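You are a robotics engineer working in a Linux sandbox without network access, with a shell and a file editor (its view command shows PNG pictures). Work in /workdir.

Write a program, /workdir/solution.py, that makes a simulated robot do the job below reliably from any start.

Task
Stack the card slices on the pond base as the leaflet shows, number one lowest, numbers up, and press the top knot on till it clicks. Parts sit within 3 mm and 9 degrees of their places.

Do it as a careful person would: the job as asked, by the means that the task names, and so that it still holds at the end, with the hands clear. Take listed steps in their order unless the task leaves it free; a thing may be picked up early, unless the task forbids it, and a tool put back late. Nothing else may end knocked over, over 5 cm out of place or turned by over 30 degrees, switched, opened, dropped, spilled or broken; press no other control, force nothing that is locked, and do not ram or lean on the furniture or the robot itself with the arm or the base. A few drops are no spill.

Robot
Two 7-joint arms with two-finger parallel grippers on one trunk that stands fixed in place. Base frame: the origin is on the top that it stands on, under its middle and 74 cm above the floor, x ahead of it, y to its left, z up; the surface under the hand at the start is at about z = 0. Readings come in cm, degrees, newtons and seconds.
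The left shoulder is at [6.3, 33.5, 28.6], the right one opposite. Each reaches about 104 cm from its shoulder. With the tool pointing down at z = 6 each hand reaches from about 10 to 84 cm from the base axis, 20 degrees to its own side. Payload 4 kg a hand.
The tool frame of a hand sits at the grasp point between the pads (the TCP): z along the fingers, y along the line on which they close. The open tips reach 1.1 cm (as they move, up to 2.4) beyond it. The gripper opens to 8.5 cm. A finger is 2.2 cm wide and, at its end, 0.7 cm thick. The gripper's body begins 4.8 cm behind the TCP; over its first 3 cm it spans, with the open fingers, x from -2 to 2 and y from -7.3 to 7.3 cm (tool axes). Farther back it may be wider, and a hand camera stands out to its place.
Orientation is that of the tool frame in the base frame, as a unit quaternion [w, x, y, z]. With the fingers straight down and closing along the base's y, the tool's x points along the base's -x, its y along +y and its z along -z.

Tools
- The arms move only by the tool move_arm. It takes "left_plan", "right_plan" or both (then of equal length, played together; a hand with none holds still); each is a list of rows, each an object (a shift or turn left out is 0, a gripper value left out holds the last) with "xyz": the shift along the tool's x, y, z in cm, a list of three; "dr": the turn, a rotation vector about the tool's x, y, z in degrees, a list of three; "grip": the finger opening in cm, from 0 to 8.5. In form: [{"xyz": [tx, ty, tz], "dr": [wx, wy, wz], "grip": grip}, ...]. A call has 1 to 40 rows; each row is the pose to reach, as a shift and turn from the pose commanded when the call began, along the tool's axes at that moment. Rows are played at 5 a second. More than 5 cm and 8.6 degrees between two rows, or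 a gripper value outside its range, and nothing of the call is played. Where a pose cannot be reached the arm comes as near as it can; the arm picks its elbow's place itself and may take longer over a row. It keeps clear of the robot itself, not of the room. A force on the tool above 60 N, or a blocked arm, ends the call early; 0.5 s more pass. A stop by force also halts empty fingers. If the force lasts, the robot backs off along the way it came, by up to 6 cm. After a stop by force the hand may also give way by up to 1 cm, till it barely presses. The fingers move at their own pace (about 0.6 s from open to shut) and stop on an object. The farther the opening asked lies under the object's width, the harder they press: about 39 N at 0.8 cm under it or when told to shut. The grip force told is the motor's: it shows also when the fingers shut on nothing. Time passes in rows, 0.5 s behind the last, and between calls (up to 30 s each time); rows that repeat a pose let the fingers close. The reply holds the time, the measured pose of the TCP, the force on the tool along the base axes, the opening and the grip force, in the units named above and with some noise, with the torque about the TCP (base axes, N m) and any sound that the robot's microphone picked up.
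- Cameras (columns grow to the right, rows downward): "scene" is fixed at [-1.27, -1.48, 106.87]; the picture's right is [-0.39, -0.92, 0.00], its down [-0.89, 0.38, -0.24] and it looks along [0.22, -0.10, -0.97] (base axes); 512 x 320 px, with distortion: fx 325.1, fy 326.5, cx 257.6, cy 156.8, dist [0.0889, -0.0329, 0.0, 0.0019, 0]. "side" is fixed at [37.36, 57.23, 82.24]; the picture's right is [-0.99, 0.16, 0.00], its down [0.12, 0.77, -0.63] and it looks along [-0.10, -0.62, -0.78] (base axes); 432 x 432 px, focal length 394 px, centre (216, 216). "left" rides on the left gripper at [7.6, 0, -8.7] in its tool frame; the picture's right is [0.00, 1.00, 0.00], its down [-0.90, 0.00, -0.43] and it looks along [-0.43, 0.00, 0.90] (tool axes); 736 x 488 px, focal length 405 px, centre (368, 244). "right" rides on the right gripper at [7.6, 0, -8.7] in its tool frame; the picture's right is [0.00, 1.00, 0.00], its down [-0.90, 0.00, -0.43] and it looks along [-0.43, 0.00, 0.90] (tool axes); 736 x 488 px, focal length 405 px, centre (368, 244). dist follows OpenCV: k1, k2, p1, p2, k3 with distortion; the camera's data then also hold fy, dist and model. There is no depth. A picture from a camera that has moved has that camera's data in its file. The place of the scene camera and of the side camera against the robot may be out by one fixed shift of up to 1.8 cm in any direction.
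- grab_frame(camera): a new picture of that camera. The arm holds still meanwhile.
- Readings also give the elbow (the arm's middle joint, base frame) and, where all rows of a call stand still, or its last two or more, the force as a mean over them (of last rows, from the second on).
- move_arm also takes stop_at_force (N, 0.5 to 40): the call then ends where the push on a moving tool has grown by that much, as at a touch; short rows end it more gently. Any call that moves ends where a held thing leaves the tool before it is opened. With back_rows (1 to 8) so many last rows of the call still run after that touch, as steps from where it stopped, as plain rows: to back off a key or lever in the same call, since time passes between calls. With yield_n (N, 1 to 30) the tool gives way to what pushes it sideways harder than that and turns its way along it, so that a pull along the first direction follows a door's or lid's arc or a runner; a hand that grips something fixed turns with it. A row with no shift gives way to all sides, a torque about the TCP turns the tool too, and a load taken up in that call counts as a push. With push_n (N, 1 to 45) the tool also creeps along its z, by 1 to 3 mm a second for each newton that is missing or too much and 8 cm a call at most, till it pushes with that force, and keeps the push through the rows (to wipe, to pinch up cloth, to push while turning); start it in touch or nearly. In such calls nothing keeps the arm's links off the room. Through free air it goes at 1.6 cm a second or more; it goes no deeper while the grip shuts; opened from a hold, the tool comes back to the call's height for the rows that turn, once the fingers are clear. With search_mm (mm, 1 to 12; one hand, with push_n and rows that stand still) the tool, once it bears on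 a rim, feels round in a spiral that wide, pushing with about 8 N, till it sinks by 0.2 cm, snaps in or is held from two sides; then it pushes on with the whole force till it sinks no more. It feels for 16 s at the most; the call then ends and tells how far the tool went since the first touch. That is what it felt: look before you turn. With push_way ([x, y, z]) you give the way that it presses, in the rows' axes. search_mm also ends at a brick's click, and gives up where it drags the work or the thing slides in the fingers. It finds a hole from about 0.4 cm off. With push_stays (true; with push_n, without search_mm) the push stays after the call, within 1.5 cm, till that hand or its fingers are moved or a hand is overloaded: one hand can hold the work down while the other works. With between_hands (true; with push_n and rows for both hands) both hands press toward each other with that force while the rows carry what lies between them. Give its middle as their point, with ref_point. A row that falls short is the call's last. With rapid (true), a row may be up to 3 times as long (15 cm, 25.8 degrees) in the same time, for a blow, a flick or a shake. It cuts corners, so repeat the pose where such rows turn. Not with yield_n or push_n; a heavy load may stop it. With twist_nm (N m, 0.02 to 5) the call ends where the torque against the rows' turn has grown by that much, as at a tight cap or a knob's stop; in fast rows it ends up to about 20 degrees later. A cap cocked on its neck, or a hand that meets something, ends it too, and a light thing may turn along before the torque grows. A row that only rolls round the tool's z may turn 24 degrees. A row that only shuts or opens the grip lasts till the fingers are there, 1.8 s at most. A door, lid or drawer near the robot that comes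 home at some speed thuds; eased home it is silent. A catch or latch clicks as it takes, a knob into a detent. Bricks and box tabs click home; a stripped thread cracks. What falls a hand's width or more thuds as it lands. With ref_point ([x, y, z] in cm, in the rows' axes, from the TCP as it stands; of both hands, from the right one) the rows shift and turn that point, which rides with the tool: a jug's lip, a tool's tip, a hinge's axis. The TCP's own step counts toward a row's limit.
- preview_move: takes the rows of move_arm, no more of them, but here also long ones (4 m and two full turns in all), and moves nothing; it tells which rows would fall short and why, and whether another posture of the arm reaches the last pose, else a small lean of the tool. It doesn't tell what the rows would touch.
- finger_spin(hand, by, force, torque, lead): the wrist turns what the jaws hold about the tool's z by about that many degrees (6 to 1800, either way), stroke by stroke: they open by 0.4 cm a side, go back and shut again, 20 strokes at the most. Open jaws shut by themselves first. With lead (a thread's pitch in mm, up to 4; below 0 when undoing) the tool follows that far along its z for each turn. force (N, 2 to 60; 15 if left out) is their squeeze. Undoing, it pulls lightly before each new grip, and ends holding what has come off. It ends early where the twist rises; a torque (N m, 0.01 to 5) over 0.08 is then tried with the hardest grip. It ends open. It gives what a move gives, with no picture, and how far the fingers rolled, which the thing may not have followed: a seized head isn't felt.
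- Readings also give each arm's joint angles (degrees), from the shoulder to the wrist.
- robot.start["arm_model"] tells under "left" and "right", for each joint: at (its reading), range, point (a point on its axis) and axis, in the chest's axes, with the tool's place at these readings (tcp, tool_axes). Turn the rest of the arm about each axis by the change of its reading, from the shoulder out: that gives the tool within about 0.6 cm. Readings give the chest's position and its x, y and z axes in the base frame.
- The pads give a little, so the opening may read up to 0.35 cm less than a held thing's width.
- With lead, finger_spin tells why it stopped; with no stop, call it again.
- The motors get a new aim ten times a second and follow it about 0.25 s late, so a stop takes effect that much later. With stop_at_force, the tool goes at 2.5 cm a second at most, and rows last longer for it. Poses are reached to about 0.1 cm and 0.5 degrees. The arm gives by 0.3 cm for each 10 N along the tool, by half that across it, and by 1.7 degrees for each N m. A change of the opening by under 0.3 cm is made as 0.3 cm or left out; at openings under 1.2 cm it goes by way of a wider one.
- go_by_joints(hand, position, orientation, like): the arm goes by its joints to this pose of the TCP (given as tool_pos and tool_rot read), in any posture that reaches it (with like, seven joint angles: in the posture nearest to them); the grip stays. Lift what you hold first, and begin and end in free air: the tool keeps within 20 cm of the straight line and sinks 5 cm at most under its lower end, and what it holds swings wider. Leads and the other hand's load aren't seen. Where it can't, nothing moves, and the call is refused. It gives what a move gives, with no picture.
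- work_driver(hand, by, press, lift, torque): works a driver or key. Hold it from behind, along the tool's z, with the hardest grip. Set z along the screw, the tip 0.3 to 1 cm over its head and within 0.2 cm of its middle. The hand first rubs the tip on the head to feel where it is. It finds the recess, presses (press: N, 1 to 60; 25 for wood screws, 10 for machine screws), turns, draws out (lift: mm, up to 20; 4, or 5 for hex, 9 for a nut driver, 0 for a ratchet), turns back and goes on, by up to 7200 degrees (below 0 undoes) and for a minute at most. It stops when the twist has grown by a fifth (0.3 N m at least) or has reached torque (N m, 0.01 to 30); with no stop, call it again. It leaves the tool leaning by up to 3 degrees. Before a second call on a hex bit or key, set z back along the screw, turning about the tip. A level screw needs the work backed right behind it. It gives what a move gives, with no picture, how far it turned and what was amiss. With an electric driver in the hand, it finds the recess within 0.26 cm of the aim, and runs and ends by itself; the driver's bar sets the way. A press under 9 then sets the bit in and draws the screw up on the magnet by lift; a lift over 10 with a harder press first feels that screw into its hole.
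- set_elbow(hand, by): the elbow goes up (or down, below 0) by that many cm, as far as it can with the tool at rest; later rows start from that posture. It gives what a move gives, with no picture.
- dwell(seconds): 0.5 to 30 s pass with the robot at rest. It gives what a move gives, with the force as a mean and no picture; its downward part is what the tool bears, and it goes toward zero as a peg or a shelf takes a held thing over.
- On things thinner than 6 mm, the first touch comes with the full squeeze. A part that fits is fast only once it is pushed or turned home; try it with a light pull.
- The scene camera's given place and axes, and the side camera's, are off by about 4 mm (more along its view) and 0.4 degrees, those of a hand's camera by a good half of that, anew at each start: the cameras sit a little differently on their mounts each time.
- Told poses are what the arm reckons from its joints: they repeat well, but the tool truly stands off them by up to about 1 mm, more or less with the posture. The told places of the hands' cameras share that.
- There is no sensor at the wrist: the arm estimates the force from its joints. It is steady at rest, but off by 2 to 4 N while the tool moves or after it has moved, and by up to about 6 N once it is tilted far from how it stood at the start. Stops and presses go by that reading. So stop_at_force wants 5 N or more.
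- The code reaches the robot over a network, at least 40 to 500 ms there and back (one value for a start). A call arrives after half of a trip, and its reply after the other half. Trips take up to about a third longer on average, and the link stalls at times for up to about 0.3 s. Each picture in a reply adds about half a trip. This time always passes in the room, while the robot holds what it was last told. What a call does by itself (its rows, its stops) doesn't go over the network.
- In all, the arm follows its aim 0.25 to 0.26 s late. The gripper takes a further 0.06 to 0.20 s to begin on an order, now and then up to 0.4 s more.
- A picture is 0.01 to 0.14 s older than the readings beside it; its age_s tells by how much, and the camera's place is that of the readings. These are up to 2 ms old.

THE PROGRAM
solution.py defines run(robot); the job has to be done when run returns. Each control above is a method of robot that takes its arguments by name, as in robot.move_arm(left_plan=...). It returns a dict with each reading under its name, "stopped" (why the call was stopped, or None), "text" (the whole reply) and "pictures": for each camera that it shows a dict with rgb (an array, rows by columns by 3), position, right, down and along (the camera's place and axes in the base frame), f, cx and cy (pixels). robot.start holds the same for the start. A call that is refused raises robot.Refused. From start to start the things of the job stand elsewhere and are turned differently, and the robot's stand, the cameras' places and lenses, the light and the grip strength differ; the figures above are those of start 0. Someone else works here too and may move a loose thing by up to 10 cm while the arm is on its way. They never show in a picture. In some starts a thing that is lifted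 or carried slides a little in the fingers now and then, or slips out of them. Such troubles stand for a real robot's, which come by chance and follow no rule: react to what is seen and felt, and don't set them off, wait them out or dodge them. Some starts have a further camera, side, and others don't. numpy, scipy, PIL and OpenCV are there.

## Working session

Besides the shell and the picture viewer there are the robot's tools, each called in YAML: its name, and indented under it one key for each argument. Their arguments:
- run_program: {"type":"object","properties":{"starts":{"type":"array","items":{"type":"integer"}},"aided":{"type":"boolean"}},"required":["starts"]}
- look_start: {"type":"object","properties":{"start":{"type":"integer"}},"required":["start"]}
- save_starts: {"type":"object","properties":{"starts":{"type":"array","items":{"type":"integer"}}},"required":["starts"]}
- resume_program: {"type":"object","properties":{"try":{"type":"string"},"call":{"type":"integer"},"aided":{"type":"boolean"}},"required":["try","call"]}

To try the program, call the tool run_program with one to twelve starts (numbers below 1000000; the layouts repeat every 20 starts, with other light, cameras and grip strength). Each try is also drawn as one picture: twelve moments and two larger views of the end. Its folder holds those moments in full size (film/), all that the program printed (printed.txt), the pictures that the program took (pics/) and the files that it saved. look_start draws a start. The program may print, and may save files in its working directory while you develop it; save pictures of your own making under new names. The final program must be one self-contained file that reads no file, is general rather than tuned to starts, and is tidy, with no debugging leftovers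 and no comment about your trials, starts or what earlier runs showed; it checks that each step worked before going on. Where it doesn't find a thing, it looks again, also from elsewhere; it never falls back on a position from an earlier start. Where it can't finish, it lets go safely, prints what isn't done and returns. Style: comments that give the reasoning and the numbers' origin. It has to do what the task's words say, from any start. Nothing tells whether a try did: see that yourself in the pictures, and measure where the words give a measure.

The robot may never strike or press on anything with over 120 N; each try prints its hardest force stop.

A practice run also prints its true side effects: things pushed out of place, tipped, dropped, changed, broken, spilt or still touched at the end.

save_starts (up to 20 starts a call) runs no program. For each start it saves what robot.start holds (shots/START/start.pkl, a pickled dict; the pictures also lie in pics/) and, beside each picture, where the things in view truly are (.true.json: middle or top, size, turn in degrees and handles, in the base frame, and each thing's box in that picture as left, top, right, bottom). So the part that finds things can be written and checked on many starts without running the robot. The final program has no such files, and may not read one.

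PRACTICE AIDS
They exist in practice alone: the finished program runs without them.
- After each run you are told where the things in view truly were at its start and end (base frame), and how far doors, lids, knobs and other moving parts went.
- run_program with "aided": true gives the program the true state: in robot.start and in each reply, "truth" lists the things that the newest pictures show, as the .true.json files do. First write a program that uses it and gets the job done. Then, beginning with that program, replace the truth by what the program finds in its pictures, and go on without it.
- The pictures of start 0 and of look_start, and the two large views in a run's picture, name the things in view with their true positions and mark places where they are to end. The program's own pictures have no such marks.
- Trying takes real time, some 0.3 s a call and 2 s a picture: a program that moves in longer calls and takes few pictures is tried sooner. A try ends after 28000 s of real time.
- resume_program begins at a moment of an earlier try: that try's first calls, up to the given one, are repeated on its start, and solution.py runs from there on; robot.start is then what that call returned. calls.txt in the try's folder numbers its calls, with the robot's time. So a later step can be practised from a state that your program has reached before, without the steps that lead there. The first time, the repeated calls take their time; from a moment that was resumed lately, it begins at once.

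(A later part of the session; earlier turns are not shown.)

View /workdir/tmp/ov0.png

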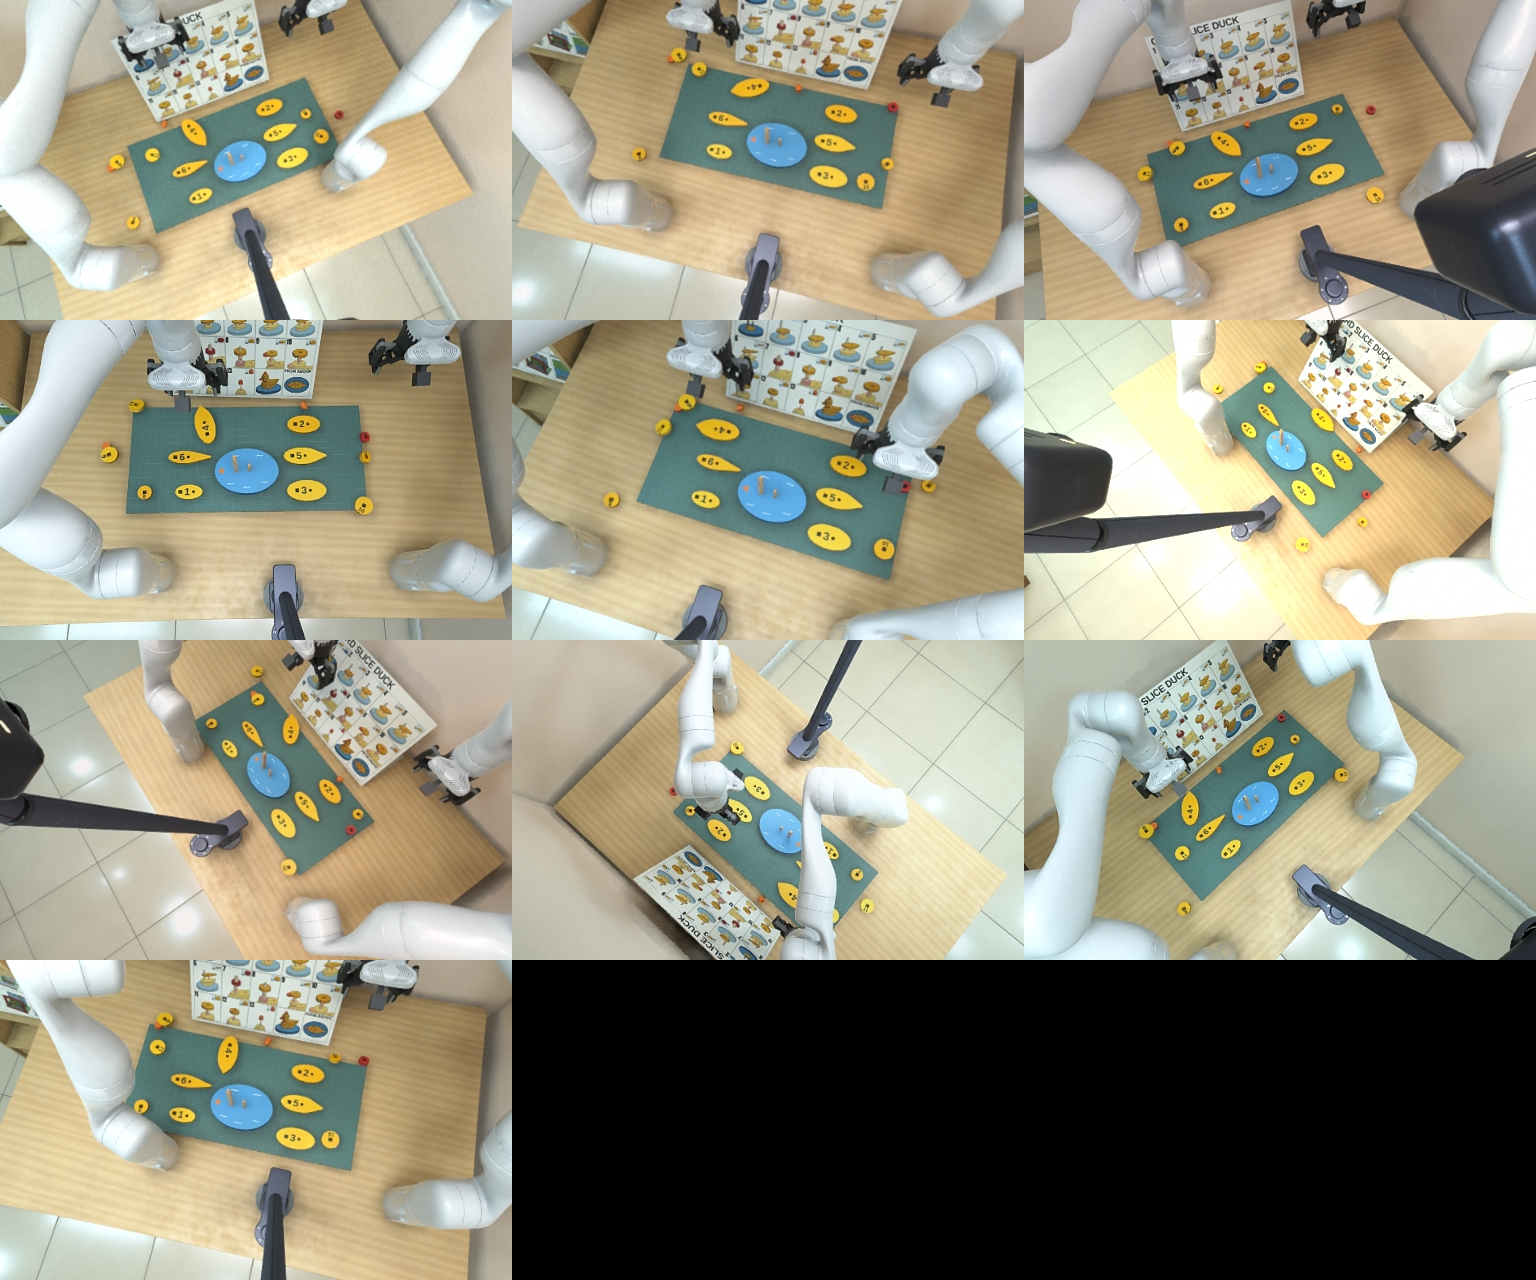

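```bash
cd /workdir; cat > tmp/tab.py <<'E'
import pickle, json, numpy as np, cv2, glob
num={(7.4,4.0):1,(9.4,5.2):2,(10.8,5.8):3,(11.8,5.6):4,(12.0,4.8):5,(11.9,3.6):6,(3.0,3.0):7,(3.8,3.8):8,(6.2,4.5):9,(4.8,4.8):10,(4.4,4.4):11,(3.3,3.3):12,(1.8,1.8):13,(42.0,19.3):'L',(66.0,31.0):'B',(17.6,12.8):'P'}
T={}
for i in range(20):
    d={}
    for f in glob.glob(f'shots/{i}/pics/*.true.json'):
        for th in json.load(open(f))['things']:
            d[num.get(tuple(th['size'][:2]),str(th['size']))]=th
    T[i]=d
for k in [1,2,3,4,5,6,7,8,9,10,11,12,13,'L','B','P']:
    print(k)
    for i in range(20):
        if k in T[i]:
            th=T[i][k]; P=T[i]['P']['centre']
            if k in (1,2,3,5,6,'B') and i>0 and abs(th['yaw']+90)<1: continue
            print('  ',i,th['centre'],np.round(np.array(th['centre'])-P,1)[:2],th['yaw'],th['tilt'],th['foot_top_z'],{a:b for a,b in th.items() if a not in('name','centre','size','yaw','tilt','foot_top_z','box')})
        else: print('  ',i,'missing')
pickle.dump(T,open('tmp/T.pkl','wb'))
E
python3 tmp/tab.py
```

```text
1
   0 [17.4, 10.0, 1.4] [-5.5 16. ] -90.0 0 [0.9, 1.9] {}
2
   0 [36.9, -22.5, 1.4] [ 14.  -16.5] -90.0 0 [0.9, 1.9] {}
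   10 [48.2, -17.6, 1.3] [ 20.3 -16.6] 89.0 20 [0.0, 2.7] {}
3
   0 [17.4, -22.5, 1.4] [ -5.5 -16.5] -90.0 0 [0.9, 1.9] {}
4
   0 [38.3, 4.5, 1.4] [15.4 10.5] -161.0 0 [0.9, 1.9] {}
   1 [48.9, 16.1, 1.4] [16.  12.1] 114.0 0 [0.9, 1.9] {}
   2 [42.5, 13.0, 1.4] [14.6  9. ] -149.0 0 [0.9, 1.9] {}
   3 [47.2, 21.0, 1.4] [14.3 12. ] 14.0 0 [0.9, 1.9] {}
   4 [46.6, 13.5, 1.4] [13.7 19.5] 95.0 0 [0.9, 1.9] {}
   5 [42.5, 14.5, 1.4] [19.6  0.5] -91.0 0 [0.9, 1.9] {}
   6 [39.9, 18.9, 1.4] [17.   9.9] 51.0 0 [0.9, 1.9] {}
   7 [41.9, 30.0, 1.4] [14. 16.] -90.0 0 [0.9, 1.9] {}
   8 [47.4, 10.7, 1.4] [14.5 16.7] -37.0 0 [0.9, 1.9] {}
   9 [37.8, 21.6, 1.4] [14.9  7.6] -179.0 0 [0.9, 1.9] {}
   10 [43.4, 14.9, 1.4] [15.5 15.9] 78.0 0 [0.9, 1.9] {}
   11 [41.9, 30.0, 1.4] [14. 16.] -90.0 0 [0.9, 1.9] {}
   12 [52.4, 27.5, 1.4] [19.5 13.5] -83.0 0 [0.9, 1.9] {}
   13 [36.9, 25.0, 1.4] [14. 16.] -90.0 0 [0.9, 1.9] {}
   14 [50.5, 14.2, 1.4] [17.6 10.2] 107.0 0 [0.9, 1.9] {}
   15 [44.7, 18.1, 1.4] [16.8  9.1] -64.0 0 [0.9, 1.9] {}
   16 [41.9, 25.0, 1.4] [14. 16.] -90.0 0 [0.9, 1.9] {}
   17 [39.2, 22.3, 1.4] [16.3 13.3] 17.0 0 [0.9, 1.9] {}
   18 [39.3, 10.6, 1.4] [11.4 11.6] -87.0 0 [0.9, 1.9] {}
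   19 [46.9, 15.0, 1.4] [14. 16.] -90.0 0 [0.9, 1.9] {}
5
   0 [27.4, -22.5, 1.4] [  4.5 -16.5] -90.0 0 [0.9, 1.9] {}
6
   0 [27.4, 10.0, 1.4] [ 4.5 16. ] -90.0 0 [0.9, 1.9] {}
   15 [48.5, -5.1, 1.2] [ 20.6 -14.1] 83.0 26 [-0.4, 2.7] {}
7
   0 [25.4, -43.9, 0.5] [  2.5 -37.9] 28.0 0 [0.0, 1.0] {}
   1 [52.5, -27.1, 1.4] [ 19.6 -31.1] -95.0 0 [0.9, 1.9] {}
   2 [38.8, -35.0, 0.5] [ 10.9 -39. ] -41.0 0 [0.0, 1.0] {}
   3 [42.9, -24.8, 1.1] [ 10.  -33.8] 133.0 24 [-0.2, 2.4] {}
   4 [45.8, -37.5, 1.4] [ 12.9 -31.5] 28.0 0 [0.9, 1.9] {}
   5 [34.5, -17.8, 1.4] [ 11.6 -31.8] 87.0 0 [0.9, 1.9] {}
   6 [34.3, -21.8, 1.4] [ 11.4 -30.8] -2.0 0 [0.9, 1.9] {}
   7 [42.3, -23.8, 0.5] [ 14.4 -37.8] -138.0 0 [0.0, 1.0] {}
   8 [50.7, -35.5, 1.4] [ 17.8 -29.5] -38.0 0 [0.9, 1.9] {}
   9 [44.3, -17.8, 1.0] [ 21.4 -31.8] 119.0 19 [-0.2, 2.1] {}
   10 [39.4, -40.2, 0.5] [ 11.5 -39.2] 140.0 0 [0.0, 1.0] {}
   11 [36.8, -24.7, 0.5] [  8.9 -38.7] -78.0 0 [0.0, 1.0] {}
   12 [39.9, -14.6, 1.4] [  7.  -28.6] -3.0 0 [0.9, 1.9] {}
   13 [40.2, -24.4, 1.3] [ 17.3 -33.4] 77.0 35 [-0.2, 2.7] {}
   14 [44.0, -27.5, 1.4] [ 11.1 -31.5] -135.0 0 [0.9, 1.9] {}
   15 [41.1, -27.8, 0.5] [ 13.2 -36.8] 8.0 0 [0.0, 1.0] {}
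   16 [35.4, -19.6, 1.4] [  7.5 -28.6] -54.0 0 [0.9, 1.9] {}
   17 [41.2, -19.8, 1.4] [ 18.3 -28.8] 8.0 0 [0.9, 1.9] {}
   18 [47.4, -39.8, 0.5] [ 19.5 -38.8] -23.0 0 [0.0, 1.0] {}
   19 [40.3, -33.6, 1.4] [  7.4 -32.6] 93.0 0 [0.9, 1.9] {}
8
   0 [18.1, 32.5, 0.5] [-4.8 38.5] 57.0 0 [0.0, 1.0] {}
   1 [21.4, 42.9, 0.5] [-11.5  38.9] -56.0 0 [0.0, 1.0] {}
   2 [22.4, 32.0, 1.4] [-5.5 28. ] -90.0 0 [0.9, 1.9] {}
   3 [27.4, 37.0, 1.4] [-5.5 28. ] -90.0 0 [0.9, 1.9] {}
   4 [20.5, 33.0, 0.5] [-12.4  39. ] -79.0 0 [0.0, 1.0] {}
   5 [19.1, 52.7, 0.5] [-3.8 38.7] 117.0 0 [0.0, 1.0] {}
   6 [17.4, 37.0, 1.4] [-5.5 28. ] -90.0 0 [0.9, 1.9] {}
   7 [22.4, 42.0, 1.4] [-5.5 28. ] -90.0 0 [0.9, 1.9] {}
   8 [24.0, 32.1, 0.5] [-8.9 38.1] -96.0 0 [0.0, 1.0] {}
   9 [17.4, 42.0, 1.4] [-5.5 28. ] -90.0 0 [0.9, 1.9] {}
   10 [22.4, 27.0, 1.4] [-5.5 28. ] -90.0 0 [0.9, 1.9] {}
   11 [22.4, 42.0, 1.4] [-5.5 28. ] -90.0 0 [0.9, 1.9] {}
   12 [27.4, 42.0, 1.4] [-5.5 28. ] -90.0 0 [0.9, 1.9] {}
   13 [17.4, 37.0, 1.4] [-5.5 28. ] -90.0 0 [0.9, 1.9] {}
   14 [27.4, 32.0, 1.4] [-5.5 28. ] -90.0 0 [0.9, 1.9] {}
   15 [22.4, 37.0, 1.4] [-5.5 28. ] -90.0 0 [0.9, 1.9] {}
   16 [22.4, 37.0, 1.4] [-5.5 28. ] -90.0 0 [0.9, 1.9] {}
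   17 [15.0, 46.5, 0.5] [-7.9 37.5] -64.0 0 [0.0, 1.0] {}
   18 [22.4, 27.0, 1.4] [-5.5 28. ] -90.0 0 [0.9, 1.9] {}
   19 [27.3, 36.4, 0.5] [-5.6 37.4] -84.0 0 [0.0, 1.0] {}
9
   0 [38.5, 32.3, 0.5] [15.6 38.3] -65.0 0 [0.0, 1.0] {}
   1 [54.3, 41.4, 0.5] [21.4 37.4] -47.0 0 [0.0, 1.0] {}
   2 [47.0, 28.1, 1.4] [19.1 24.1] -145.0 0 [0.9, 1.9] {}
   3 [39.4, 48.1, 0.5] [ 6.5 39.1] -158.0 0 [0.0, 1.0] {}
   4 [51.1, 24.7, 1.4] [18.2 30.7] -36.0 0 [0.9, 1.9] {}
   5 [39.2, 49.3, 0.9] [16.3 35.3] -155.0 12 [-0.3, 2.1] {}
   6 [36.9, 36.5, 1.4] [14.  27.5] -90.0 0 [0.9, 1.9] {}
   7 [38.2, 43.1, 1.4] [10.3 29.1] 103.0 0 [0.9, 1.9] {}
   8 [51.1, 24.9, 1.4] [18.2 30.9] 85.0 0 [0.9, 1.9] {}
   9 [44.3, 43.1, 1.1] [21.4 29.1] -26.0 12 [-0.1, 2.4] {}
   10 [45.0, 32.2, 1.4] [17.1 33.2] 166.0 21 [-0.2, 2.9] {}
   11 [41.9, 41.5, 1.4] [14.  27.5] -90.0 0 [0.9, 1.9] {}
   12 [44.6, 41.2, 1.4] [11.7 27.2] -114.0 0 [0.9, 1.9] {}
   13 [40.3, 44.9, 0.9] [17.4 35.9] -130.0 13 [-0.3, 2.2] {}
   14 [53.1, 34.9, 1.4] [20.2 30.9] -156.0 0 [0.9, 1.9] {}
   15 [44.5, 48.6, 0.5] [16.6 39.6] -51.0 0 [0.0, 1.0] {}
   16 [49.8, 37.5, 1.0] [21.9 28.5] 89.0 13 [0.0, 2.0] {}
   17 [41.5, 34.6, 1.4] [18.6 25.6] -93.0 0 [0.9, 1.9] {}
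   18 [49.0, 31.9, 1.1] [21.1 32.9] 60.0 14 [-0.2, 2.5] {}
   19 [49.3, 29.7, 1.4] [16.4 30.7] 135.0 0 [0.9, 1.9] {}
10
   0 [20.4, -34.5, 1.4] [ -2.5 -28.5] 130.0 0 [0.9, 1.9] {}
   1 [28.3, -23.1, 1.4] [ -4.6 -27.1] -77.0 0 [0.9, 1.9] {}
   2 [11.9, -23.2, 0.5] [-16.  -27.2] -81.0 0 [0.0, 1.0] {}
   3 [23.0, -22.8, 1.4] [ -9.9 -31.8] -122.0 0 [0.9, 1.9] {}
   4 [28.6, -36.0, 1.4] [ -4.3 -30. ] 88.0 0 [0.9, 1.9] {}
   5 [5.1, -16.2, 0.5] [-17.8 -30.2] 38.0 0 [0.0, 1.0] {}
   6 [10.7, -19.9, 1.1] [-12.2 -28.9] -110.0 15 [-0.2, 2.4] {}
   7 [16.4, -17.5, 1.2] [-11.5 -31.5] -27.0 19 [-0.3, 2.7] {}
   8 [19.9, -34.7, 1.0] [-13.  -28.7] -30.0 12 [-0.2, 2.2] {}
   9 [19.1, -12.0, 1.4] [ -3.8 -26. ] 92.0 0 [0.9, 1.9] {}
   10 [25.2, -29.1, 1.4] [ -2.7 -28.1] -69.0 0 [0.9, 1.9] {}
   11 [10.2, -7.9, 0.5] [-17.7 -21.9] 100.0 0 [0.0, 1.0] {}
   12 [30.0, -15.3, 1.4] [ -2.9 -29.3] 86.0 0 [0.9, 1.9] {}
   13 [18.5, -19.3, 1.4] [ -4.4 -28.3] -116.0 0 [0.9, 1.9] {}
   14 [29.6, -22.9, 1.4] [ -3.3 -26.9] -96.0 0 [0.9, 1.9] {}
   15 [17.4, -22.8, 1.4] [-10.5 -31.8] -131.0 0 [0.9, 1.9] {}
   16 [24.8, -20.9, 1.4] [ -3.1 -29.9] 28.0 0 [0.9, 1.9] {}
   17 [19.5, -22.8, 1.4] [ -3.4 -31.8] -66.0 0 [0.9, 1.9] {}
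   18 [27.4, -31.7, 1.4] [ -0.5 -30.7] -110.0 0 [0.9, 1.9] {}
   19 [15.0, -28.2, 0.5] [-17.9 -27.2] -164.0 0 [0.0, 1.0] {}
11
   0 [36.4, 20.0, 1.4] [13.5 26. ] -29.0 0 [0.9, 1.9] {}
   1 [51.3, 32.9, 1.4] [18.4 28.9] -33.0 0 [0.9, 1.9] {}
   2 [41.5, 38.5, 1.0] [13.6 34.5] -29.0 14 [-0.2, 2.3] {}
   3 [53.2, 40.9, 1.3] [20.3 31.9] 165.0 23 [-0.2, 2.8] {}
   4 [43.0, 27.6, 1.2] [10.1 33.6] -112.0 19 [-0.2, 2.6] {}
   5 [35.3, 39.3, 1.4] [12.4 25.3] 15.0 0 [0.9, 1.9] {}
   6 [43.8, 46.3, 0.5] [20.9 37.3] 48.0 0 [0.0, 1.0] {}
   7 [27.9, 50.8, 0.5] [ 0.  36.8] 103.0 0 [0.0, 1.0] {}
   8 [37.4, 22.0, 1.4] [ 4.5 28. ] -90.0 0 [0.9, 1.9] {}
   9 [35.8, 42.3, 1.4] [12.9 28.3] -19.0 0 [0.9, 1.9] {}
   10 [33.3, 37.6, 0.5] [ 5.4 38.6] -68.0 0 [0.0, 1.0] {}
   11 [46.2, 51.6, 0.5] [18.3 37.6] 72.0 0 [0.0, 1.0] {}
   12 [51.7, 51.7, 0.5] [18.8 37.7] -11.0 0 [0.0, 1.0] {}
   13 [44.2, 36.2, 1.1] [21.3 27.2] 73.0 15 [-0.1, 2.3] {}
   14 [37.4, 32.0, 1.4] [ 4.5 28. ] -90.0 0 [0.9, 1.9] {}
   15 [40.5, 32.4, 1.4] [12.6 23.4] -33.0 0 [0.9, 1.9] {}
   16 [41.3, 44.0, 1.0] [13.4 35. ] 22.0 13 [-0.1, 2.1] {}
   17 [33.8, 47.9, 0.5] [10.9 38.9] 103.0 0 [0.0, 1.0] {}
   18 [32.4, 27.0, 1.4] [ 4.5 28. ] -90.0 0 [0.9, 1.9] {}
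   19 [37.4, 27.0, 1.4] [ 4.5 28. ] -90.0 0 [0.9, 1.9] {}
12
   0 [29.8, -33.1, 1.4] [  6.9 -27.1] 100.0 0 [0.9, 1.9] {}
   1 [34.9, -28.2, 1.4] [  2.  -32.2] -136.0 0 [0.9, 1.9] {}
   2 [42.4, -24.5, 1.4] [ 14.5 -28.5] -110.0 0 [0.9, 1.9] {}
   3 [36.9, -24.4, 1.2] [  4.  -33.4] 99.0 29 [-0.1, 2.6] {}
   4 [48.1, -43.5, 0.5] [ 15.2 -37.5] 60.0 0 [0.0, 1.0] {}
   5 [26.7, -24.0, 0.5] [  3.8 -38. ] -86.0 0 [0.0, 1.0] {}
   6 [39.6, -19.0, 1.4] [ 16.7 -28. ] 17.0 0 [0.9, 1.9] {}
   7 [43.5, -14.5, 1.4] [ 15.6 -28.5] 33.0 0 [0.9, 1.9] {}
   8 [40.9, -32.8, 1.4] [  8.  -26.8] -89.0 0 [0.9, 1.9] {}
   9 [43.3, -9.4, 1.2] [ 20.4 -23.4] 98.0 29 [-0.1, 2.6] {}
   10 [48.3, -39.0, 0.5] [ 20.4 -38. ] -82.0 0 [0.0, 1.0] {}
   11 [48.8, -16.5, 1.1] [ 20.9 -30.5] -159.0 22 [-0.2, 2.3] {}
   12 [50.0, -24.7, 0.5] [ 17.1 -38.7] -54.0 0 [0.0, 1.0] {}
   13 [25.0, -29.7, 0.5] [  2.1 -38.7] 43.0 0 [0.0, 1.0] {}
   14 [36.6, -27.8, 1.4] [  3.7 -31.8] -150.0 0 [0.9, 1.9] {}
   15 [45.5, -19.6, 1.4] [ 17.6 -28.6] -1.0 0 [0.9, 1.9] {}
   16 [34.5, -27.9, 0.5] [  6.6 -36.9] 10.0 0 [0.0, 1.0] {}
   17 [28.9, -18.6, 1.4] [  6.  -27.6] -36.0 0 [0.9, 1.9] {}
   18 [32.0, -39.8, 0.5] [  4.1 -38.8] 65.0 0 [0.0, 1.0] {}
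   19 [48.3, -34.3, 1.3] [ 15.4 -33.3] -16.0 33 [-0.2, 2.9] {}
13
   0 [45.3, 13.2, 0.9] [22.4 19.2] 59.0 88 [-0.4, 2.1] {}
   1 [52.3, 1.7, 1.8] [19.4 -2.3] 18.0 90 [0.9, 2.7] {}
   2 [47.1, 4.8, 1.8] [19.2  0.8] -36.0 90 [0.9, 2.7] {}
   3 [52.4, -7.9, 1.8] [ 19.5 -16.9] -149.0 90 [0.9, 2.7] {}
   4 [55.0, 9.8, 0.9] [22.1 15.8] 33.0 88 [-0.4, 2.1] {}
   5 [45.2, -3.3, 0.9] [ 22.3 -17.3] -35.0 88 [-0.4, 2.1] {}
   6 [42.5, -6.1, 1.8] [ 19.6 -15.1] -40.0 90 [0.9, 2.7] {}
   7 [49.5, 23.2, 0.9] [21.6  9.2] -4.0 126 [-0.6, 2.4] {}
   8 [50.8, -5.1, 1.8] [17.9  0.9] 152.0 90 [0.9, 2.7] {}
   9 [44.6, 11.1, 0.9] [21.7 -2.9] -107.0 88 [-0.4, 2.1] {}
   10 [47.6, -0.3, 1.8] [19.7  0.7] 92.0 90 [0.9, 2.7] {}
   11 [42.9, 19.8, 1.8] [15.   5.8] 94.0 90 [0.9, 2.7] {}
   12 [54.6, -0.9, 0.9] [ 21.7 -14.9] -71.0 88 [-0.4, 2.1] {}
   13 [47.3, 24.5, 0.9] [24.4 15.5] 98.0 88 [-0.4, 2.1] {}
   14 [52.4, -12.2, 1.8] [ 19.5 -16.2] 80.0 90 [0.9, 2.7] {}
   15 [45.6, 7.1, 1.8] [17.7 -1.9] -121.0 90 [0.9, 2.7] {}
   16 [50.5, 1.9, 0.9] [22.6 -7.1] -41.0 88 [-0.4, 2.1] {}
   17 [46.2, -4.2, 0.9] [ 23.3 -13.2] 25.0 126 [-0.6, 2.4] {}
   18 [49.4, -23.4, 0.9] [ 21.5 -22.4] -80.0 88 [-0.4, 2.1] {}
   19 [47.4, 5.6, 1.8] [14.5  6.6] 126.0 88 [0.5, 3.0] {}
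L
   0 [56.9, -6.0, 13.3] [34.  0.] -90.0 0 [0.0, 26.5] {}
   1 [66.7, 2.0, 13.3] [33.8 -2. ] -90.0 0 [0.0, 26.5] {}
   2 [61.9, 4.0, 13.3] [34.  0.] -90.0 0 [0.0, 26.5] {}
   3 [65.8, 10.2, 13.3] [32.9  1.2] -92.0 0 [0.0, 26.5] {}
   4 [66.9, -6.0, 13.3] [34.  0.] -90.0 0 [0.0, 26.5] {}
   5 [56.9, 14.0, 13.3] [34.  0.] -90.0 0 [0.0, 26.5] {}
   6 [56.9, 9.0, 13.3] [34.  0.] -90.0 0 [0.0, 26.5] {}
   7 [61.9, 14.0, 13.3] [34.  0.] -90.0 0 [0.0, 26.5] {}
   8 [66.8, -11.1, 13.3] [33.9 -5.1] -90.0 0 [0.0, 26.5] {}
   9 [56.9, 14.0, 13.3] [34.  0.] -90.0 0 [0.0, 26.5] {}
   10 [61.9, -1.0, 13.3] [34.  0.] -90.0 0 [0.0, 26.5] {}
   11 [60.7, 11.8, 13.3] [32.8 -2.2] -93.0 0 [0.0, 26.5] {}
   12 [66.9, 14.0, 13.3] [34.  0.] -90.0 0 [0.0, 26.5] {}
   13 [55.3, -0.8, 13.3] [32.4 -9.8] -88.0 0 [0.0, 26.5] {}
   14 [66.9, 4.0, 13.3] [34.  0.] -90.0 0 [0.0, 26.5] {}
   15 [61.9, 9.0, 13.3] [34.  0.] -90.0 0 [0.0, 26.5] {}
   16 [61.7, 9.9, 13.3] [33.8  0.9] -91.0 0 [0.0, 26.5] {}
   17 [56.9, 9.0, 13.3] [34.  0.] -90.0 0 [0.0, 26.5] {}
   18 [61.9, -1.0, 13.3] [34.  0.] -90.0 0 [0.0, 26.5] {}
   19 [66.6, -1.8, 13.3] [33.7 -0.8] -89.0 0 [0.0, 26.5] {}
B
   0 [27.4, -6.0, 0.5] [4.5 0. ] -90.0 0 [0.0, 0.9] {}
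P
   0 [22.9, -6.0, 8.6] [0. 0.] -90.0 0 [0.9, 16.2] {}
   1 [32.9, 4.0, 8.6] [0. 0.] -90.0 0 [0.9, 16.2] {}
   2 [27.9, 4.0, 8.6] [0. 0.] -90.0 0 [0.9, 16.2] {}
   3 [32.9, 9.0, 8.6] [0. 0.] -90.0 0 [0.9, 16.2] {}
   4 [32.9, -6.0, 8.6] [0. 0.] -90.0 0 [0.9, 16.2] {}
   5 [22.9, 14.0, 8.6] [0. 0.] -90.0 0 [0.9, 16.2] {}
   6 [22.9, 9.0, 8.6] [0. 0.] -90.0 0 [0.9, 16.2] {}
   7 [27.9, 14.0, 8.6] [0. 0.] -90.0 0 [0.9, 16.2] {}
   8 [32.9, -6.0, 8.6] [0. 0.] -90.0 0 [0.9, 16.2] {}
   9 [22.9, 14.0, 8.6] [0. 0.] -90.0 0 [0.9, 16.2] {}
   10 [27.9, -1.0, 8.6] [0. 0.] -90.0 0 [0.9, 16.2] {}
   11 [27.9, 14.0, 8.6] [0. 0.] -90.0 0 [0.9, 16.2] {}
   12 [32.9, 14.0, 8.6] [0. 0.] -90.0 0 [0.9, 16.2] {}
   13 [22.9, 9.0, 8.6] [0. 0.] -90.0 0 [0.9, 16.2] {}
   14 [32.9, 4.0, 8.6] [0. 0.] -90.0 0 [0.9, 16.2] {}
   15 [27.9, 9.0, 8.6] [0. 0.] -90.0 0 [0.9, 16.2] {}
   16 [27.9, 9.0, 8.6] [0. 0.] -90.0 0 [0.9, 16.2] {}
   17 [22.9, 9.0, 8.6] [0. 0.] -90.0 0 [0.9, 16.2] {}
   18 [27.9, -1.0, 8.6] [0. 0.] -90.0 0 [0.9, 16.2] {}
   19 [32.9, -1.0, 8.6] [0. 0.] -90.0 0 [0.9, 16.2] {}
```

```bash
cd /workdir; cat > solution.py <<'E'
import numpy as np, os, pickle
from scipy.spatial.transform import Rotation as Rot

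def quat2R(q): return Rot.from_quat([q[1],q[2],q[3],q[0]]).as_matrix()
def down(yaw=0,pitch=0):
    R0=np.diag([-1.,1,-1])
    return Rot.from_euler('z',yaw,degrees=True).as_matrix()@Rot.from_euler('y',pitch,degrees=True).as_matrix()@R0
class A:
    def __init__(s,robot,h):
        s.r=robot;s.h=h;s.p=np.array(robot.start[h+'_tool_pos']);s.R=quat2R(robot.start[h+'_tool_rot'])
    def go(s,p,R,grip=None):
        p=np.array(p,float)
        d=s.R.T@(p-s.p); w=Rot.from_matrix(s.R.T@R).as_rotvec(degrees=True)
        n=int(max(1,np.ceil(np.linalg.norm(d)/4),np.ceil(np.linalg.norm(w)/8)))
        rows=[{'xyz':list(map(float,d*k/n)),'dr':list(map(float,w*k/n))} for k in range(1,n+1)]
        if grip is not None: rows[0]['grip']=grip
        rep=s.r.move_arm(**{s.h+'_plan':rows})
        print(s.h,p,rep[s.h+'_tool_pos'],rep[s.h+'_tool_rot'],rep['stopped'],list(rep['pictures']),rep[s.h+'_joint angles'],rep['time_s'])
        s.p=p;s.R=R
        return rep
def run(robot):
    print(os.getcwd(), os.path.exists('/workdir/tmp/T.pkl'), [m for m in dir(robot) if not m.startswith('_')])
    L=A(robot,'left');Rr=A(robot,'right')
    rep=L.go([35,2,36],down()); print(rep['text'])
    rep=robot.grab_frame(camera='left'); print(rep['text'])
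    # leaflet
    for y,z in [(4,30),(-6,30),(-14,30),(-14,19),(-6,19),(4,19)]:
        L.go([38,y,z],down(0,-40)); robot.grab_frame(camera='left')
    L.go([30,4,28],down())
    for p in [(25,-6,24),(23,-3,20)]:
        L.go(p,down()); robot.grab_frame(camera='left')
    L.go((23,10,22),down())
    for p in [(20,10,7),(29,10,7),(38,5,7),(37,20,6),(38,32,5),(22,32.5,5)]:
        L.go(p,down()); robot.grab_frame(camera='left')
    L.go((30,20,12),down())
    L.go((22,14,12),down(-90,-60)); robot.grab_frame(camera='left')
    L.go((22,14,22),down(-90,-30)); 
    L.go((30,25,25),down())
    Rr.go((30,-34,25),down())
    for p in [(37,-22.5,7),(29,-22.5,7),(19,-22.5,7),(22,-34.5,6),(30,-33,5),(26,-44,4)]:
        Rr.go(p,down()); robot.grab_frame(camera='right')
    Rr.go((30,-34,25),down())
    L.go((38,18,8),down()); 
    L.go((41,15,4),down(0,-15)); robot.grab_frame(camera='left')
    L.go((30,25,25),down())
E
```

```text
(no output)
```

run_program:
  starts: [0]
  aided: true

```text
start 0: the program ran to its end; ended at 57 s after 55 calls; force stops 0; side effects: none; picture: runs/002_start0/film.png
truly, at the start (base frame, cm): body slice middle [17.4, 10.0, 1.4], turned -90.0 degrees; body slice middle [36.9, -22.5, 1.4], turned -90.0 degrees; body slice middle [17.4, -22.5, 1.4], turned -90.0 degrees; body slice middle [38.3, 4.5, 1.4], turned -161.0 degrees; body slice middle [27.4, -22.5, 1.4], turned -90.0 degrees; body slice middle [27.4, 10.0, 1.4], turned -90.0 degrees; neck slice middle [25.4, -43.9, 0.5], turned 28.0 degrees; head slice middle [18.1, 32.5, 0.5], turned 57.0 degrees; beak slice middle [38.5, 32.3, 0.5], turned -65.0 degrees; eye slice middle [20.4, -34.5, 1.4], turned 130.0 degrees; head slice middle [36.4, 20.0, 1.4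], turned -29.0 degrees; head slice middle [29.8, -33.1, 1.4], turned 100.0 degrees; top knot middle [45.3, 13.2, 0.9], turned 59.0 degrees; duck model leaflet middle [56.9, -6.0, 13.3], turned -90.0 degrees; duck model board middle [27.4, -6.0, 0.5], turned -90.0 degrees; pond base middle [22.9, -6.0, 8.6], turned -90.0 degrees
truly, at the end (base frame, cm): body slice middle [17.4, 10.0, 1.4], turned -90.0 degrees; body slice middle [36.9, -22.5, 1.4], turned -90.0 degrees; body slice middle [17.4, -22.5, 1.4], turned -90.0 degrees; body slice middle [38.3, 4.5, 1.4], turned -161.0 degrees; body slice middle [27.4, -22.5, 1.4], turned -90.0 degrees; body slice middle [27.4, 10.0, 1.4], turned -90.0 degrees; neck slice middle [25.4, -43.9, 0.5], turned 28.0 degrees; head slice middle [18.1, 32.5, 0.5], turned 57.0 degrees; beak slice middle [38.4, 32.3, 0.5], turned -66.0 degrees; eye slice middle [20.4, -34.5, 1.4], turned 130.0 degrees; head slice middle [36.4, 20.0, 1.4], turned -29.0 degrees; head slice middle [29.8, -33.1, 1.4], turned 100.0 degrees; top knot middle [45.3, 13.2, 0.9], turned 59.0 degrees; duck model leaflet middle [56.9, -6.0, 13.3], turned -90.0 degrees; duck model board middle [27.4, -6.0, 0.5], turned -90.0 degrees; pond base middle [22.9, -6.0, 8.6], turned -90.0 degrees
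 -23.9, 126.7, 24.0, 28.5, 111.1] 21.0
left [38.  5.  7.] [37.96, 4.99, 6.99] [-0.003, 0.001, 1.0, 0.001] None [] [24.6, 37.4, -23.9, 108.1, 22.6, 39.4, 118.2] 22.5
left [37. 20.  6.] [36.98, 20.03, 6.04] [0.0, 0.001, 1.0, -0.001] None [] [5.1, 31.3, -23.2, 125.5, 25.9, 27.8, 131.6] 24.4
left [38. 32.  5.] [37.97, 32.03, 5.03] [-0.001, 0.001, 1.0, -0.002] None [] [-16.8, 32.1, -24.3, 128.7, 30.9, 24.8, 147.6] 26.1
left [22.  32.5  5. ] [28.86, 32.24, 5.09] [0.001, 0.001, 1.0, 0.0] None [] [-12.2, 25.6, -17.8, 145.1, 37.0, 12.8, 139.9] 27.6
left [30. 20. 12.] [36.8, 19.67, 11.98] [-0.001, 0.001, 1.0, 0.001] None [] [-2.9, 24.6, -34.1, 121.6, 21.4, 39.8, 134.6] 29.6
left [22. 14. 12.] [33.45, 17.18, 12.04] [0.17, 0.302, 0.922, -0.173] None [] [-36.6, 26.6, -57.0, 144.8, 40.9, 1.3, 161.8] 31.9
left [22. 14. 22.] [38.92, 14.92, 20.12] [-0.073, 0.337, 0.934, -0.091] None [] [-22.6, 40.0, -69.8, 100.8, 26.0, 69.4, 166.1] 34.2
left [30. 25. 25.] [39.32, 27.1, 26.85] [-0.221, -0.38, 0.871, 0.221] None [] [-6.2, 38.0, -36.0, 78.6, 16.4, 106.5, 101.6] 37.3
right [ 30. -34.  25.] [29.92, -34.07, 25.04] [0.002, 0.001, 1.0, 0.0] None [] [100.4, -40.4, 61.0, 124.3, 35.3, 80.1, 126.7] 38.9
right [ 37.  -22.5   7. ] [36.91, -22.5, 7.02] [0.0, 0.0, 1.0, 0.0] None [] [150.7, -47.0, 112.1, 128.8, 62.1, 50.1, 99.7] 40.9
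right [ 29.  -22.5   7. ] [28.94, -22.55, 7.03] [0.004, 0.0, 1.0, -0.001] None [] [153.2, -40.5, 111.2, 142.1, 65.5, 42.0, 85.4] 42.2
right [ 19.  -22.5   7. ] [26.69, -22.47, 7.03] [-0.003, 0.0, 1.0, 0.001] None [] [168.2, -25.8, 136.8, 144.7, 48.1, 23.3, 105.9] 44.0
right [ 22.  -34.5   6. ] [29.66, -34.54, 6.02] [0.001, 0.0, 1.0, 0.002] None [] [161.8, -22.8, 169.6, 144.1, 15.9, 14.0, 173.2] 46.8
right [ 30. -33.   5.] [37.65, -33.0, 5.0] [0.0, 0.0, 1.0, 0.0] None [] [159.3, -30.9, 158.2, 130.8, 29.4, 22.9, 154.4] 48.3
right [ 26. -44.   4.] [33.59, -44.03, 3.99] [0.002, 0.0, 1.0, 0.003] None [] [126.4, -35.3, 143.1, 135.1, 53.9, 25.0, 151.0] 49.9
right [ 30. -34.  25.] [37.6, -34.04, 25.04] [0.002, 0.0, 1.0, -0.001] None [] [106.8, -21.2, 91.4, 114.2, 23.4, 66.9, 155.2] 52.0
left [38. 18.  8.] [38.82, 32.6, 7.53] [-0.222, -0.378, 0.871, 0.222] None [] [-10.2, 52.2, -30.7, 93.4, 26.3, 80.1, 100.9] 54.0
left [41. 15.  4.] [40.41, 33.35, 2.58] [-0.103, -0.344, 0.897, 0.259] None [] [-2.2, 52.9, -26.1, 100.9, 38.1, 67.6, 91.2] 55.1
left [30. 25. 25.] [39.3, 27.19, 26.86] [-0.217, -0.378, 0.873, 0.219] None [] [-5.7, 37.2, -34.7, 79.1, 16.0, 105.8, 102.7] 57.4
```

```bash
cd /workdir; ls runs/002_start0 runs/002_start0/pics; cat runs/002_start0/printed.txt; cat runs/002_start0/calls.txt | head -20
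```

```text
runs/002_start0:
calls.txt
film
film.png
pics
printed.txt
solution.py

runs/002_start0/pics:
000_left.json
000_left.png
000_right.json
000_right.png
000_scene.json
000_scene.png
000_side.json
000_side.png
002_left.json
002_left.png
004_left.json
004_left.png
007_left.json
007_left.png
009_left.json
009_left.png
011_left.json
011_left.png
013_left.json
013_left.png
016_left.json
016_left.png
019_left.json
019_left.png
021_left.json
021_left.png
025_left.json
025_left.png
027_left.json
027_left.png
030_left.json
030_left.png
032_left.json
032_left.png
034_left.json
034_left.png
037_left.json
037_left.png
040_left.json
040_left.png
047_right.json
047_right.png
049_right.json
049_right.png
051_right.json
051_right.png
054_right.json
054_right.png
056_right.json
056_right.png
058_right.json
058_right.png
063_left.json
063_left.png
/workdir/runs/002_start0 True ['Refused', 'start']
left [35.  2. 36.] [34.88, 1.99, 36.0] [0.001, 0.0, 1.0, 0.0] None [] [33.0, 16.3, -19.4, 78.5, 5.5, 86.0, 127.9] 1.4
time_s: 1.4
left_tool_pos: [34.88, 1.99, 36.0]
left_tool_rot: [0.001, 0.0, 1.0, 0.0]
left_contact_force: [0.6, 2.2, 1.6]
left_moment: [-0.29, 0.43, 0.02]
left_opening: 8.51
left_finger_force: 0.1
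left_joint angles: [33.0, 16.3, -19.4, 78.5, 5.5, 86.0, 127.9]
left_elbow: [16.09, 27.23, 69.0]
right_tool_pos: [42.55, -33.85, 31.86]
right_tool_rot: [0.001, 0.0, 1.0, 0.0]
right_contact_force: [0.0, 0.0, 0.1]
right_moment: [-0.01, 0.0, 0.0]
right_opening: 8.51
right_finger_force: 0.0
right_joint angles: [119.2, -39.7, 78.4, 97.0, 38.7, 91.8, 137.4]
right_elbow: [19.81, -55.51, 61.4]
left joints allow a turn about the tool's z of: [50.0, -320.0]
chest position: [-0.0, 0.0, 28.6]
chest axes: [[1.0, 0.0, 0.0], [0.0, 1.0, 0.0], [0.0, 0.0, 1.0]]
taken
left [38.  4. 30.] [38.06, 4.02, 30.01] [0.34, -0.001, 0.94, 0.0] None [] [56.8, 7.0, -11.3, 115.0, 50.0, 53.2, 82.6] 3.5
left [38. -6. 30.] [37.97, -6.03, 29.94] [0.34, 0.0, 0.94, 0.001] None [] [62.2, 19.1, -13.7, 99.4, 50.5, 61.4, 79.9] 5.2
left [ 38. -14.  30.] [37.93, -14.04, 29.95] [0.34, -0.001, 0.94, 0.002] None [] [66.3, 28.8, -14.4, 84.3, 50.5, 68.2, 81.3] 6.7
left [ 38. -14.  19.] [37.94, -13.99, 18.99] [0.341, 0.0, 0.94, 0.001] None [] [69.4, 36.1, -9.5, 94.0, 57.1, 56.1, 67.2] 8.4
left [38. -6. 19.] [37.97, -5.94, 18.97] [0.342, 0.001, 0.94, -0.002] None [] [66.6, 28.0, -8.2, 109.8, 62.1, 49.0, 60.9] 9.7
left [38.  4. 19.] [37.97, 3.97, 19.03] [0.342, 0.001, 0.94, -0.002] None [] [62.2, 18.7, -6.1, 126.4, 69.9, 41.3, 54.7] 11.2
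left [30.  4. 28.] [29.94, 3.99, 28.02] [0.003, 0.001, 1.0, -0.001] None [] [26.3, 13.2, -29.8, 98.5, 7.1, 69.8, 122.2] 13.6
left [25. -6. 24.] [24.95, -6.03, 24.0] [0.0, 0.001, 1.0, 0.002] None [] [42.2, 24.0, -31.3, 92.9, 13.3, 67.1, 103.6] 14.9
left [23. -3. 20.] [23.02, -2.94, 20.0] [0.0, 0.001, 1.0, -0.001] None [] [41.0, 22.1, -31.6, 104.1, 13.6, 57.5, 102.0] 16.2
left [23. 10. 22.] [23.01, 10.02, 22.02] [0.0, 0.001, 1.0, -0.003] None [] [22.6, 4.9, -32.5, 119.9, 3.1, 55.7, 123.4] 18.0
left [20. 10.  7.] [19.92, 10.0, 7.02] [-0.002, 0.001, 1.0, 0.001] None [] [41.8, 24.4, -21.3, 136.6, 23.0, 22.3, 97.4] 19.4
left [29. 10.  7.] [29.03, 10.01, 6.97] [-0.003, 0.001, 1.0, 0.0] None [] [26.5, 29.2, -23.9, 126.7, 24.0, 28.5, 111.1] 21.0
left [38.  5.  7.] [37.96, 4.99, 6.99] [-0.003, 0.001, 1.0, 0.001] None [] [24.6, 37.4, -23.9, 108.1, 22.6, 39.4, 118.2] 22.5
left [37. 20.  6.] [36.98, 20.03, 6.04] [0.0, 0.001, 1.0, -0.001] None [] [5.1, 31.3, -23.2, 125.5, 25.9, 27.8, 131.6] 24.4
left [38. 32.  5.] [37.97, 32.03, 5.03] [-0.001, 0.001, 1.0, -0.002] None [] [-16.8, 32.1, -24.3, 128.7, 30.9, 24.8, 147.6] 26.1
left [22.  32.5  5. ] [28.86, 32.24, 5.09] [0.001, 0.001, 1.0, 0.0] None [] [-12.2, 25.6, -17.8, 145.1, 37.0, 12.8, 139.9] 27.6
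left [30. 20. 12.] [36.8, 19.67, 11.98] [-0.001, 0.001, 1.0, 0.001] None [] [-2.9, 24.6, -34.1, 121.6, 21.4, 39.8, 134.6] 29.6
left [22. 14. 12.] [33.45, 17.18, 12.04] [0.17, 0.302, 0.922, -0.173] None [] [-36.6, 26.6, -57.0, 144.8, 40.9, 1.3, 161.8] 31.9
left [22. 14. 22.] [38.92, 14.92, 20.12] [-0.073, 0.337, 0.934, -0.091] None [] [-22.6, 40.0, -69.8, 100.8, 26.0, 69.4, 166.1] 34.2
left [30. 25. 25.] [39.32, 27.1, 26.85] [-0.221, -0.38, 0.871, 0.221] None [] [-6.2, 38.0, -36.0, 78.6, 16.4, 106.5, 101.6] 37.3
right [ 30. -34.  25.] [29.92, -34.07, 25.04] [0.002, 0.001, 1.0, 0.0] None [] [100.4, -40.4, 61.0, 124.3, 35.3, 80.1, 126.7] 38.9
right [ 37.  -22.5   7. ] [36.91, -22.5, 7.02] [0.0, 0.0, 1.0, 0.0] None [] [150.7, -47.0, 112.1, 128.8, 62.1, 50.1, 99.7] 40.9
right [ 29.  -22.5   7. ] [28.94, -22.55, 7.03] [0.004, 0.0, 1.0, -0.001] None [] [153.2, -40.5, 111.2, 142.1, 65.5, 42.0, 85.4] 42.2
right [ 19.  -22.5   7. ] [26.69, -22.47, 7.03] [-0.003, 0.0, 1.0, 0.001] None [] [168.2, -25.8, 136.8, 144.7, 48.1, 23.3, 105.9] 44.0
right [ 22.  -34.5   6. ] [29.66, -34.54, 6.02] [0.001, 0.0, 1.0, 0.002] None [] [161.8, -22.8, 169.6, 144.1, 15.9, 14.0, 173.2] 46.8
right [ 30. -33.   5.] [37.65, -33.0, 5.0] [0.0, 0.0, 1.0, 0.0] None [] [159.3, -30.9, 158.2, 130.8, 29.4, 22.9, 154.4] 48.3
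right [ 26. -44.   4.] [33.59, -44.03, 3.99] [0.002, 0.0, 1.0, 0.003] None [] [126.4, -35.3, 143.1, 135.1, 53.9, 25.0, 151.0] 49.9
right [ 30. -34.  25.] [37.6, -34.04, 25.04] [0.002, 0.0, 1.0, -0.001] None [] [106.8, -21.2, 91.4, 114.2, 23.4, 66.9, 155.2] 52.0
left [38. 18.  8.] [38.82, 32.6, 7.53] [-0.222, -0.378, 0.871, 0.222] None [] [-10.2, 52.2, -30.7, 93.4, 26.3, 80.1, 100.9] 54.0
left [41. 15.  4.] [40.41, 33.35, 2.58] [-0.103, -0.344, 0.897, 0.259] None [] [-2.2, 52.9, -26.1, 100.9, 38.1, 67.6, 91.2] 55.1
left [30. 25. 25.] [39.3, 27.19, 26.86] [-0.217, -0.378, 0.873, 0.219] None [] [-5.7, 37.2, -34.7, 79.1, 16.0, 105.8, 102.7] 57.4
1 1.4 s move_arm
2 1.6 s grab_frame
3 3.5 s move_arm
4 3.7 s grab_frame
5 5.2 s move_arm
6 5.4 s grab_frame
7 6.7 s move_arm
8 6.8 s grab_frame
9 8.4 s move_arm
10 8.5 s grab_frame
11 9.7 s move_arm
12 9.9 s grab_frame
13 11.2 s move_arm
14 11.4 s grab_frame
15 13.6 s move_arm
16 14.9 s move_arm
17 15.1 s grab_frame
18 16.2 s move_arm
19 16.4 s grab_frame
20 18.0 s move_arm
```

View /workdir/runs/002_start0/film.png

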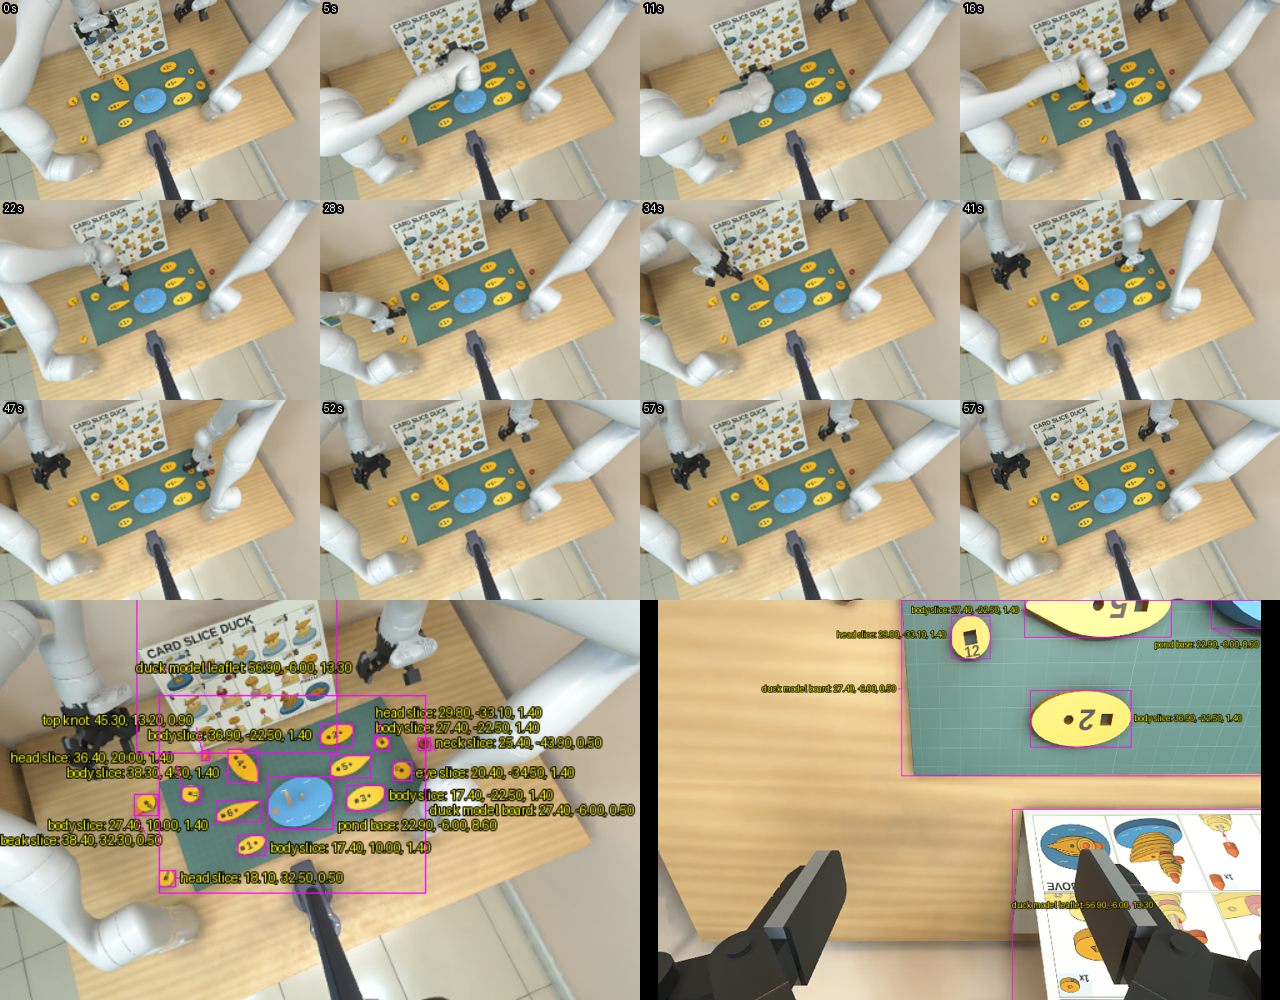

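```bash
cd /workdir; cat > tmp/mont.py <<'E'
import sys,cv2,numpy as np
out=sys.argv[1]; cols=int(sys.argv[2]); rot=sys.argv[3]=='r'
ims=[cv2.imread(f) for f in sys.argv[4:]]
if rot: ims=[i[::-1,::-1].copy() for i in ims]
H=max(i.shape[0] for i in ims);W=max(i.shape[1] for i in ims)
rows=(len(ims)+cols-1)//cols
big=np.zeros((H*rows,W*cols,3),np.uint8)
for j,im in enumerate(ims):
    cv2.putText(im,sys.argv[4+j].split('/')[-1],(5,15),0,0.5,(255,0,255),1)
    big[(j//cols)*H:(j//cols)*H+im.shape[0],(j%cols)*W:(j%cols)*W+im.shape[1]]=im
cv2.imwrite(out,big)
E
P=runs/002_start0/pics; python3 tmp/mont.py tmp/m.png 2 r $P/004_left.png $P/007_left.png $P/009_left.png $P/011_left.png $P/013_left.png $P/016_left.png;  python3 tmp/mont.py tmp/m2.png 2 r $P/019_left.png $P/021_left.png $P/025_left.png $P/027_left.png $P/030_left.png $P/032_left.png; python3 tmp/mont.py tmp/m3.png 2 r $P/034_left.png $P/037_left.png $P/047_right.png $P/049_right.png $P/051_right.png $P/054_right.png
```

```text
(no output)
```

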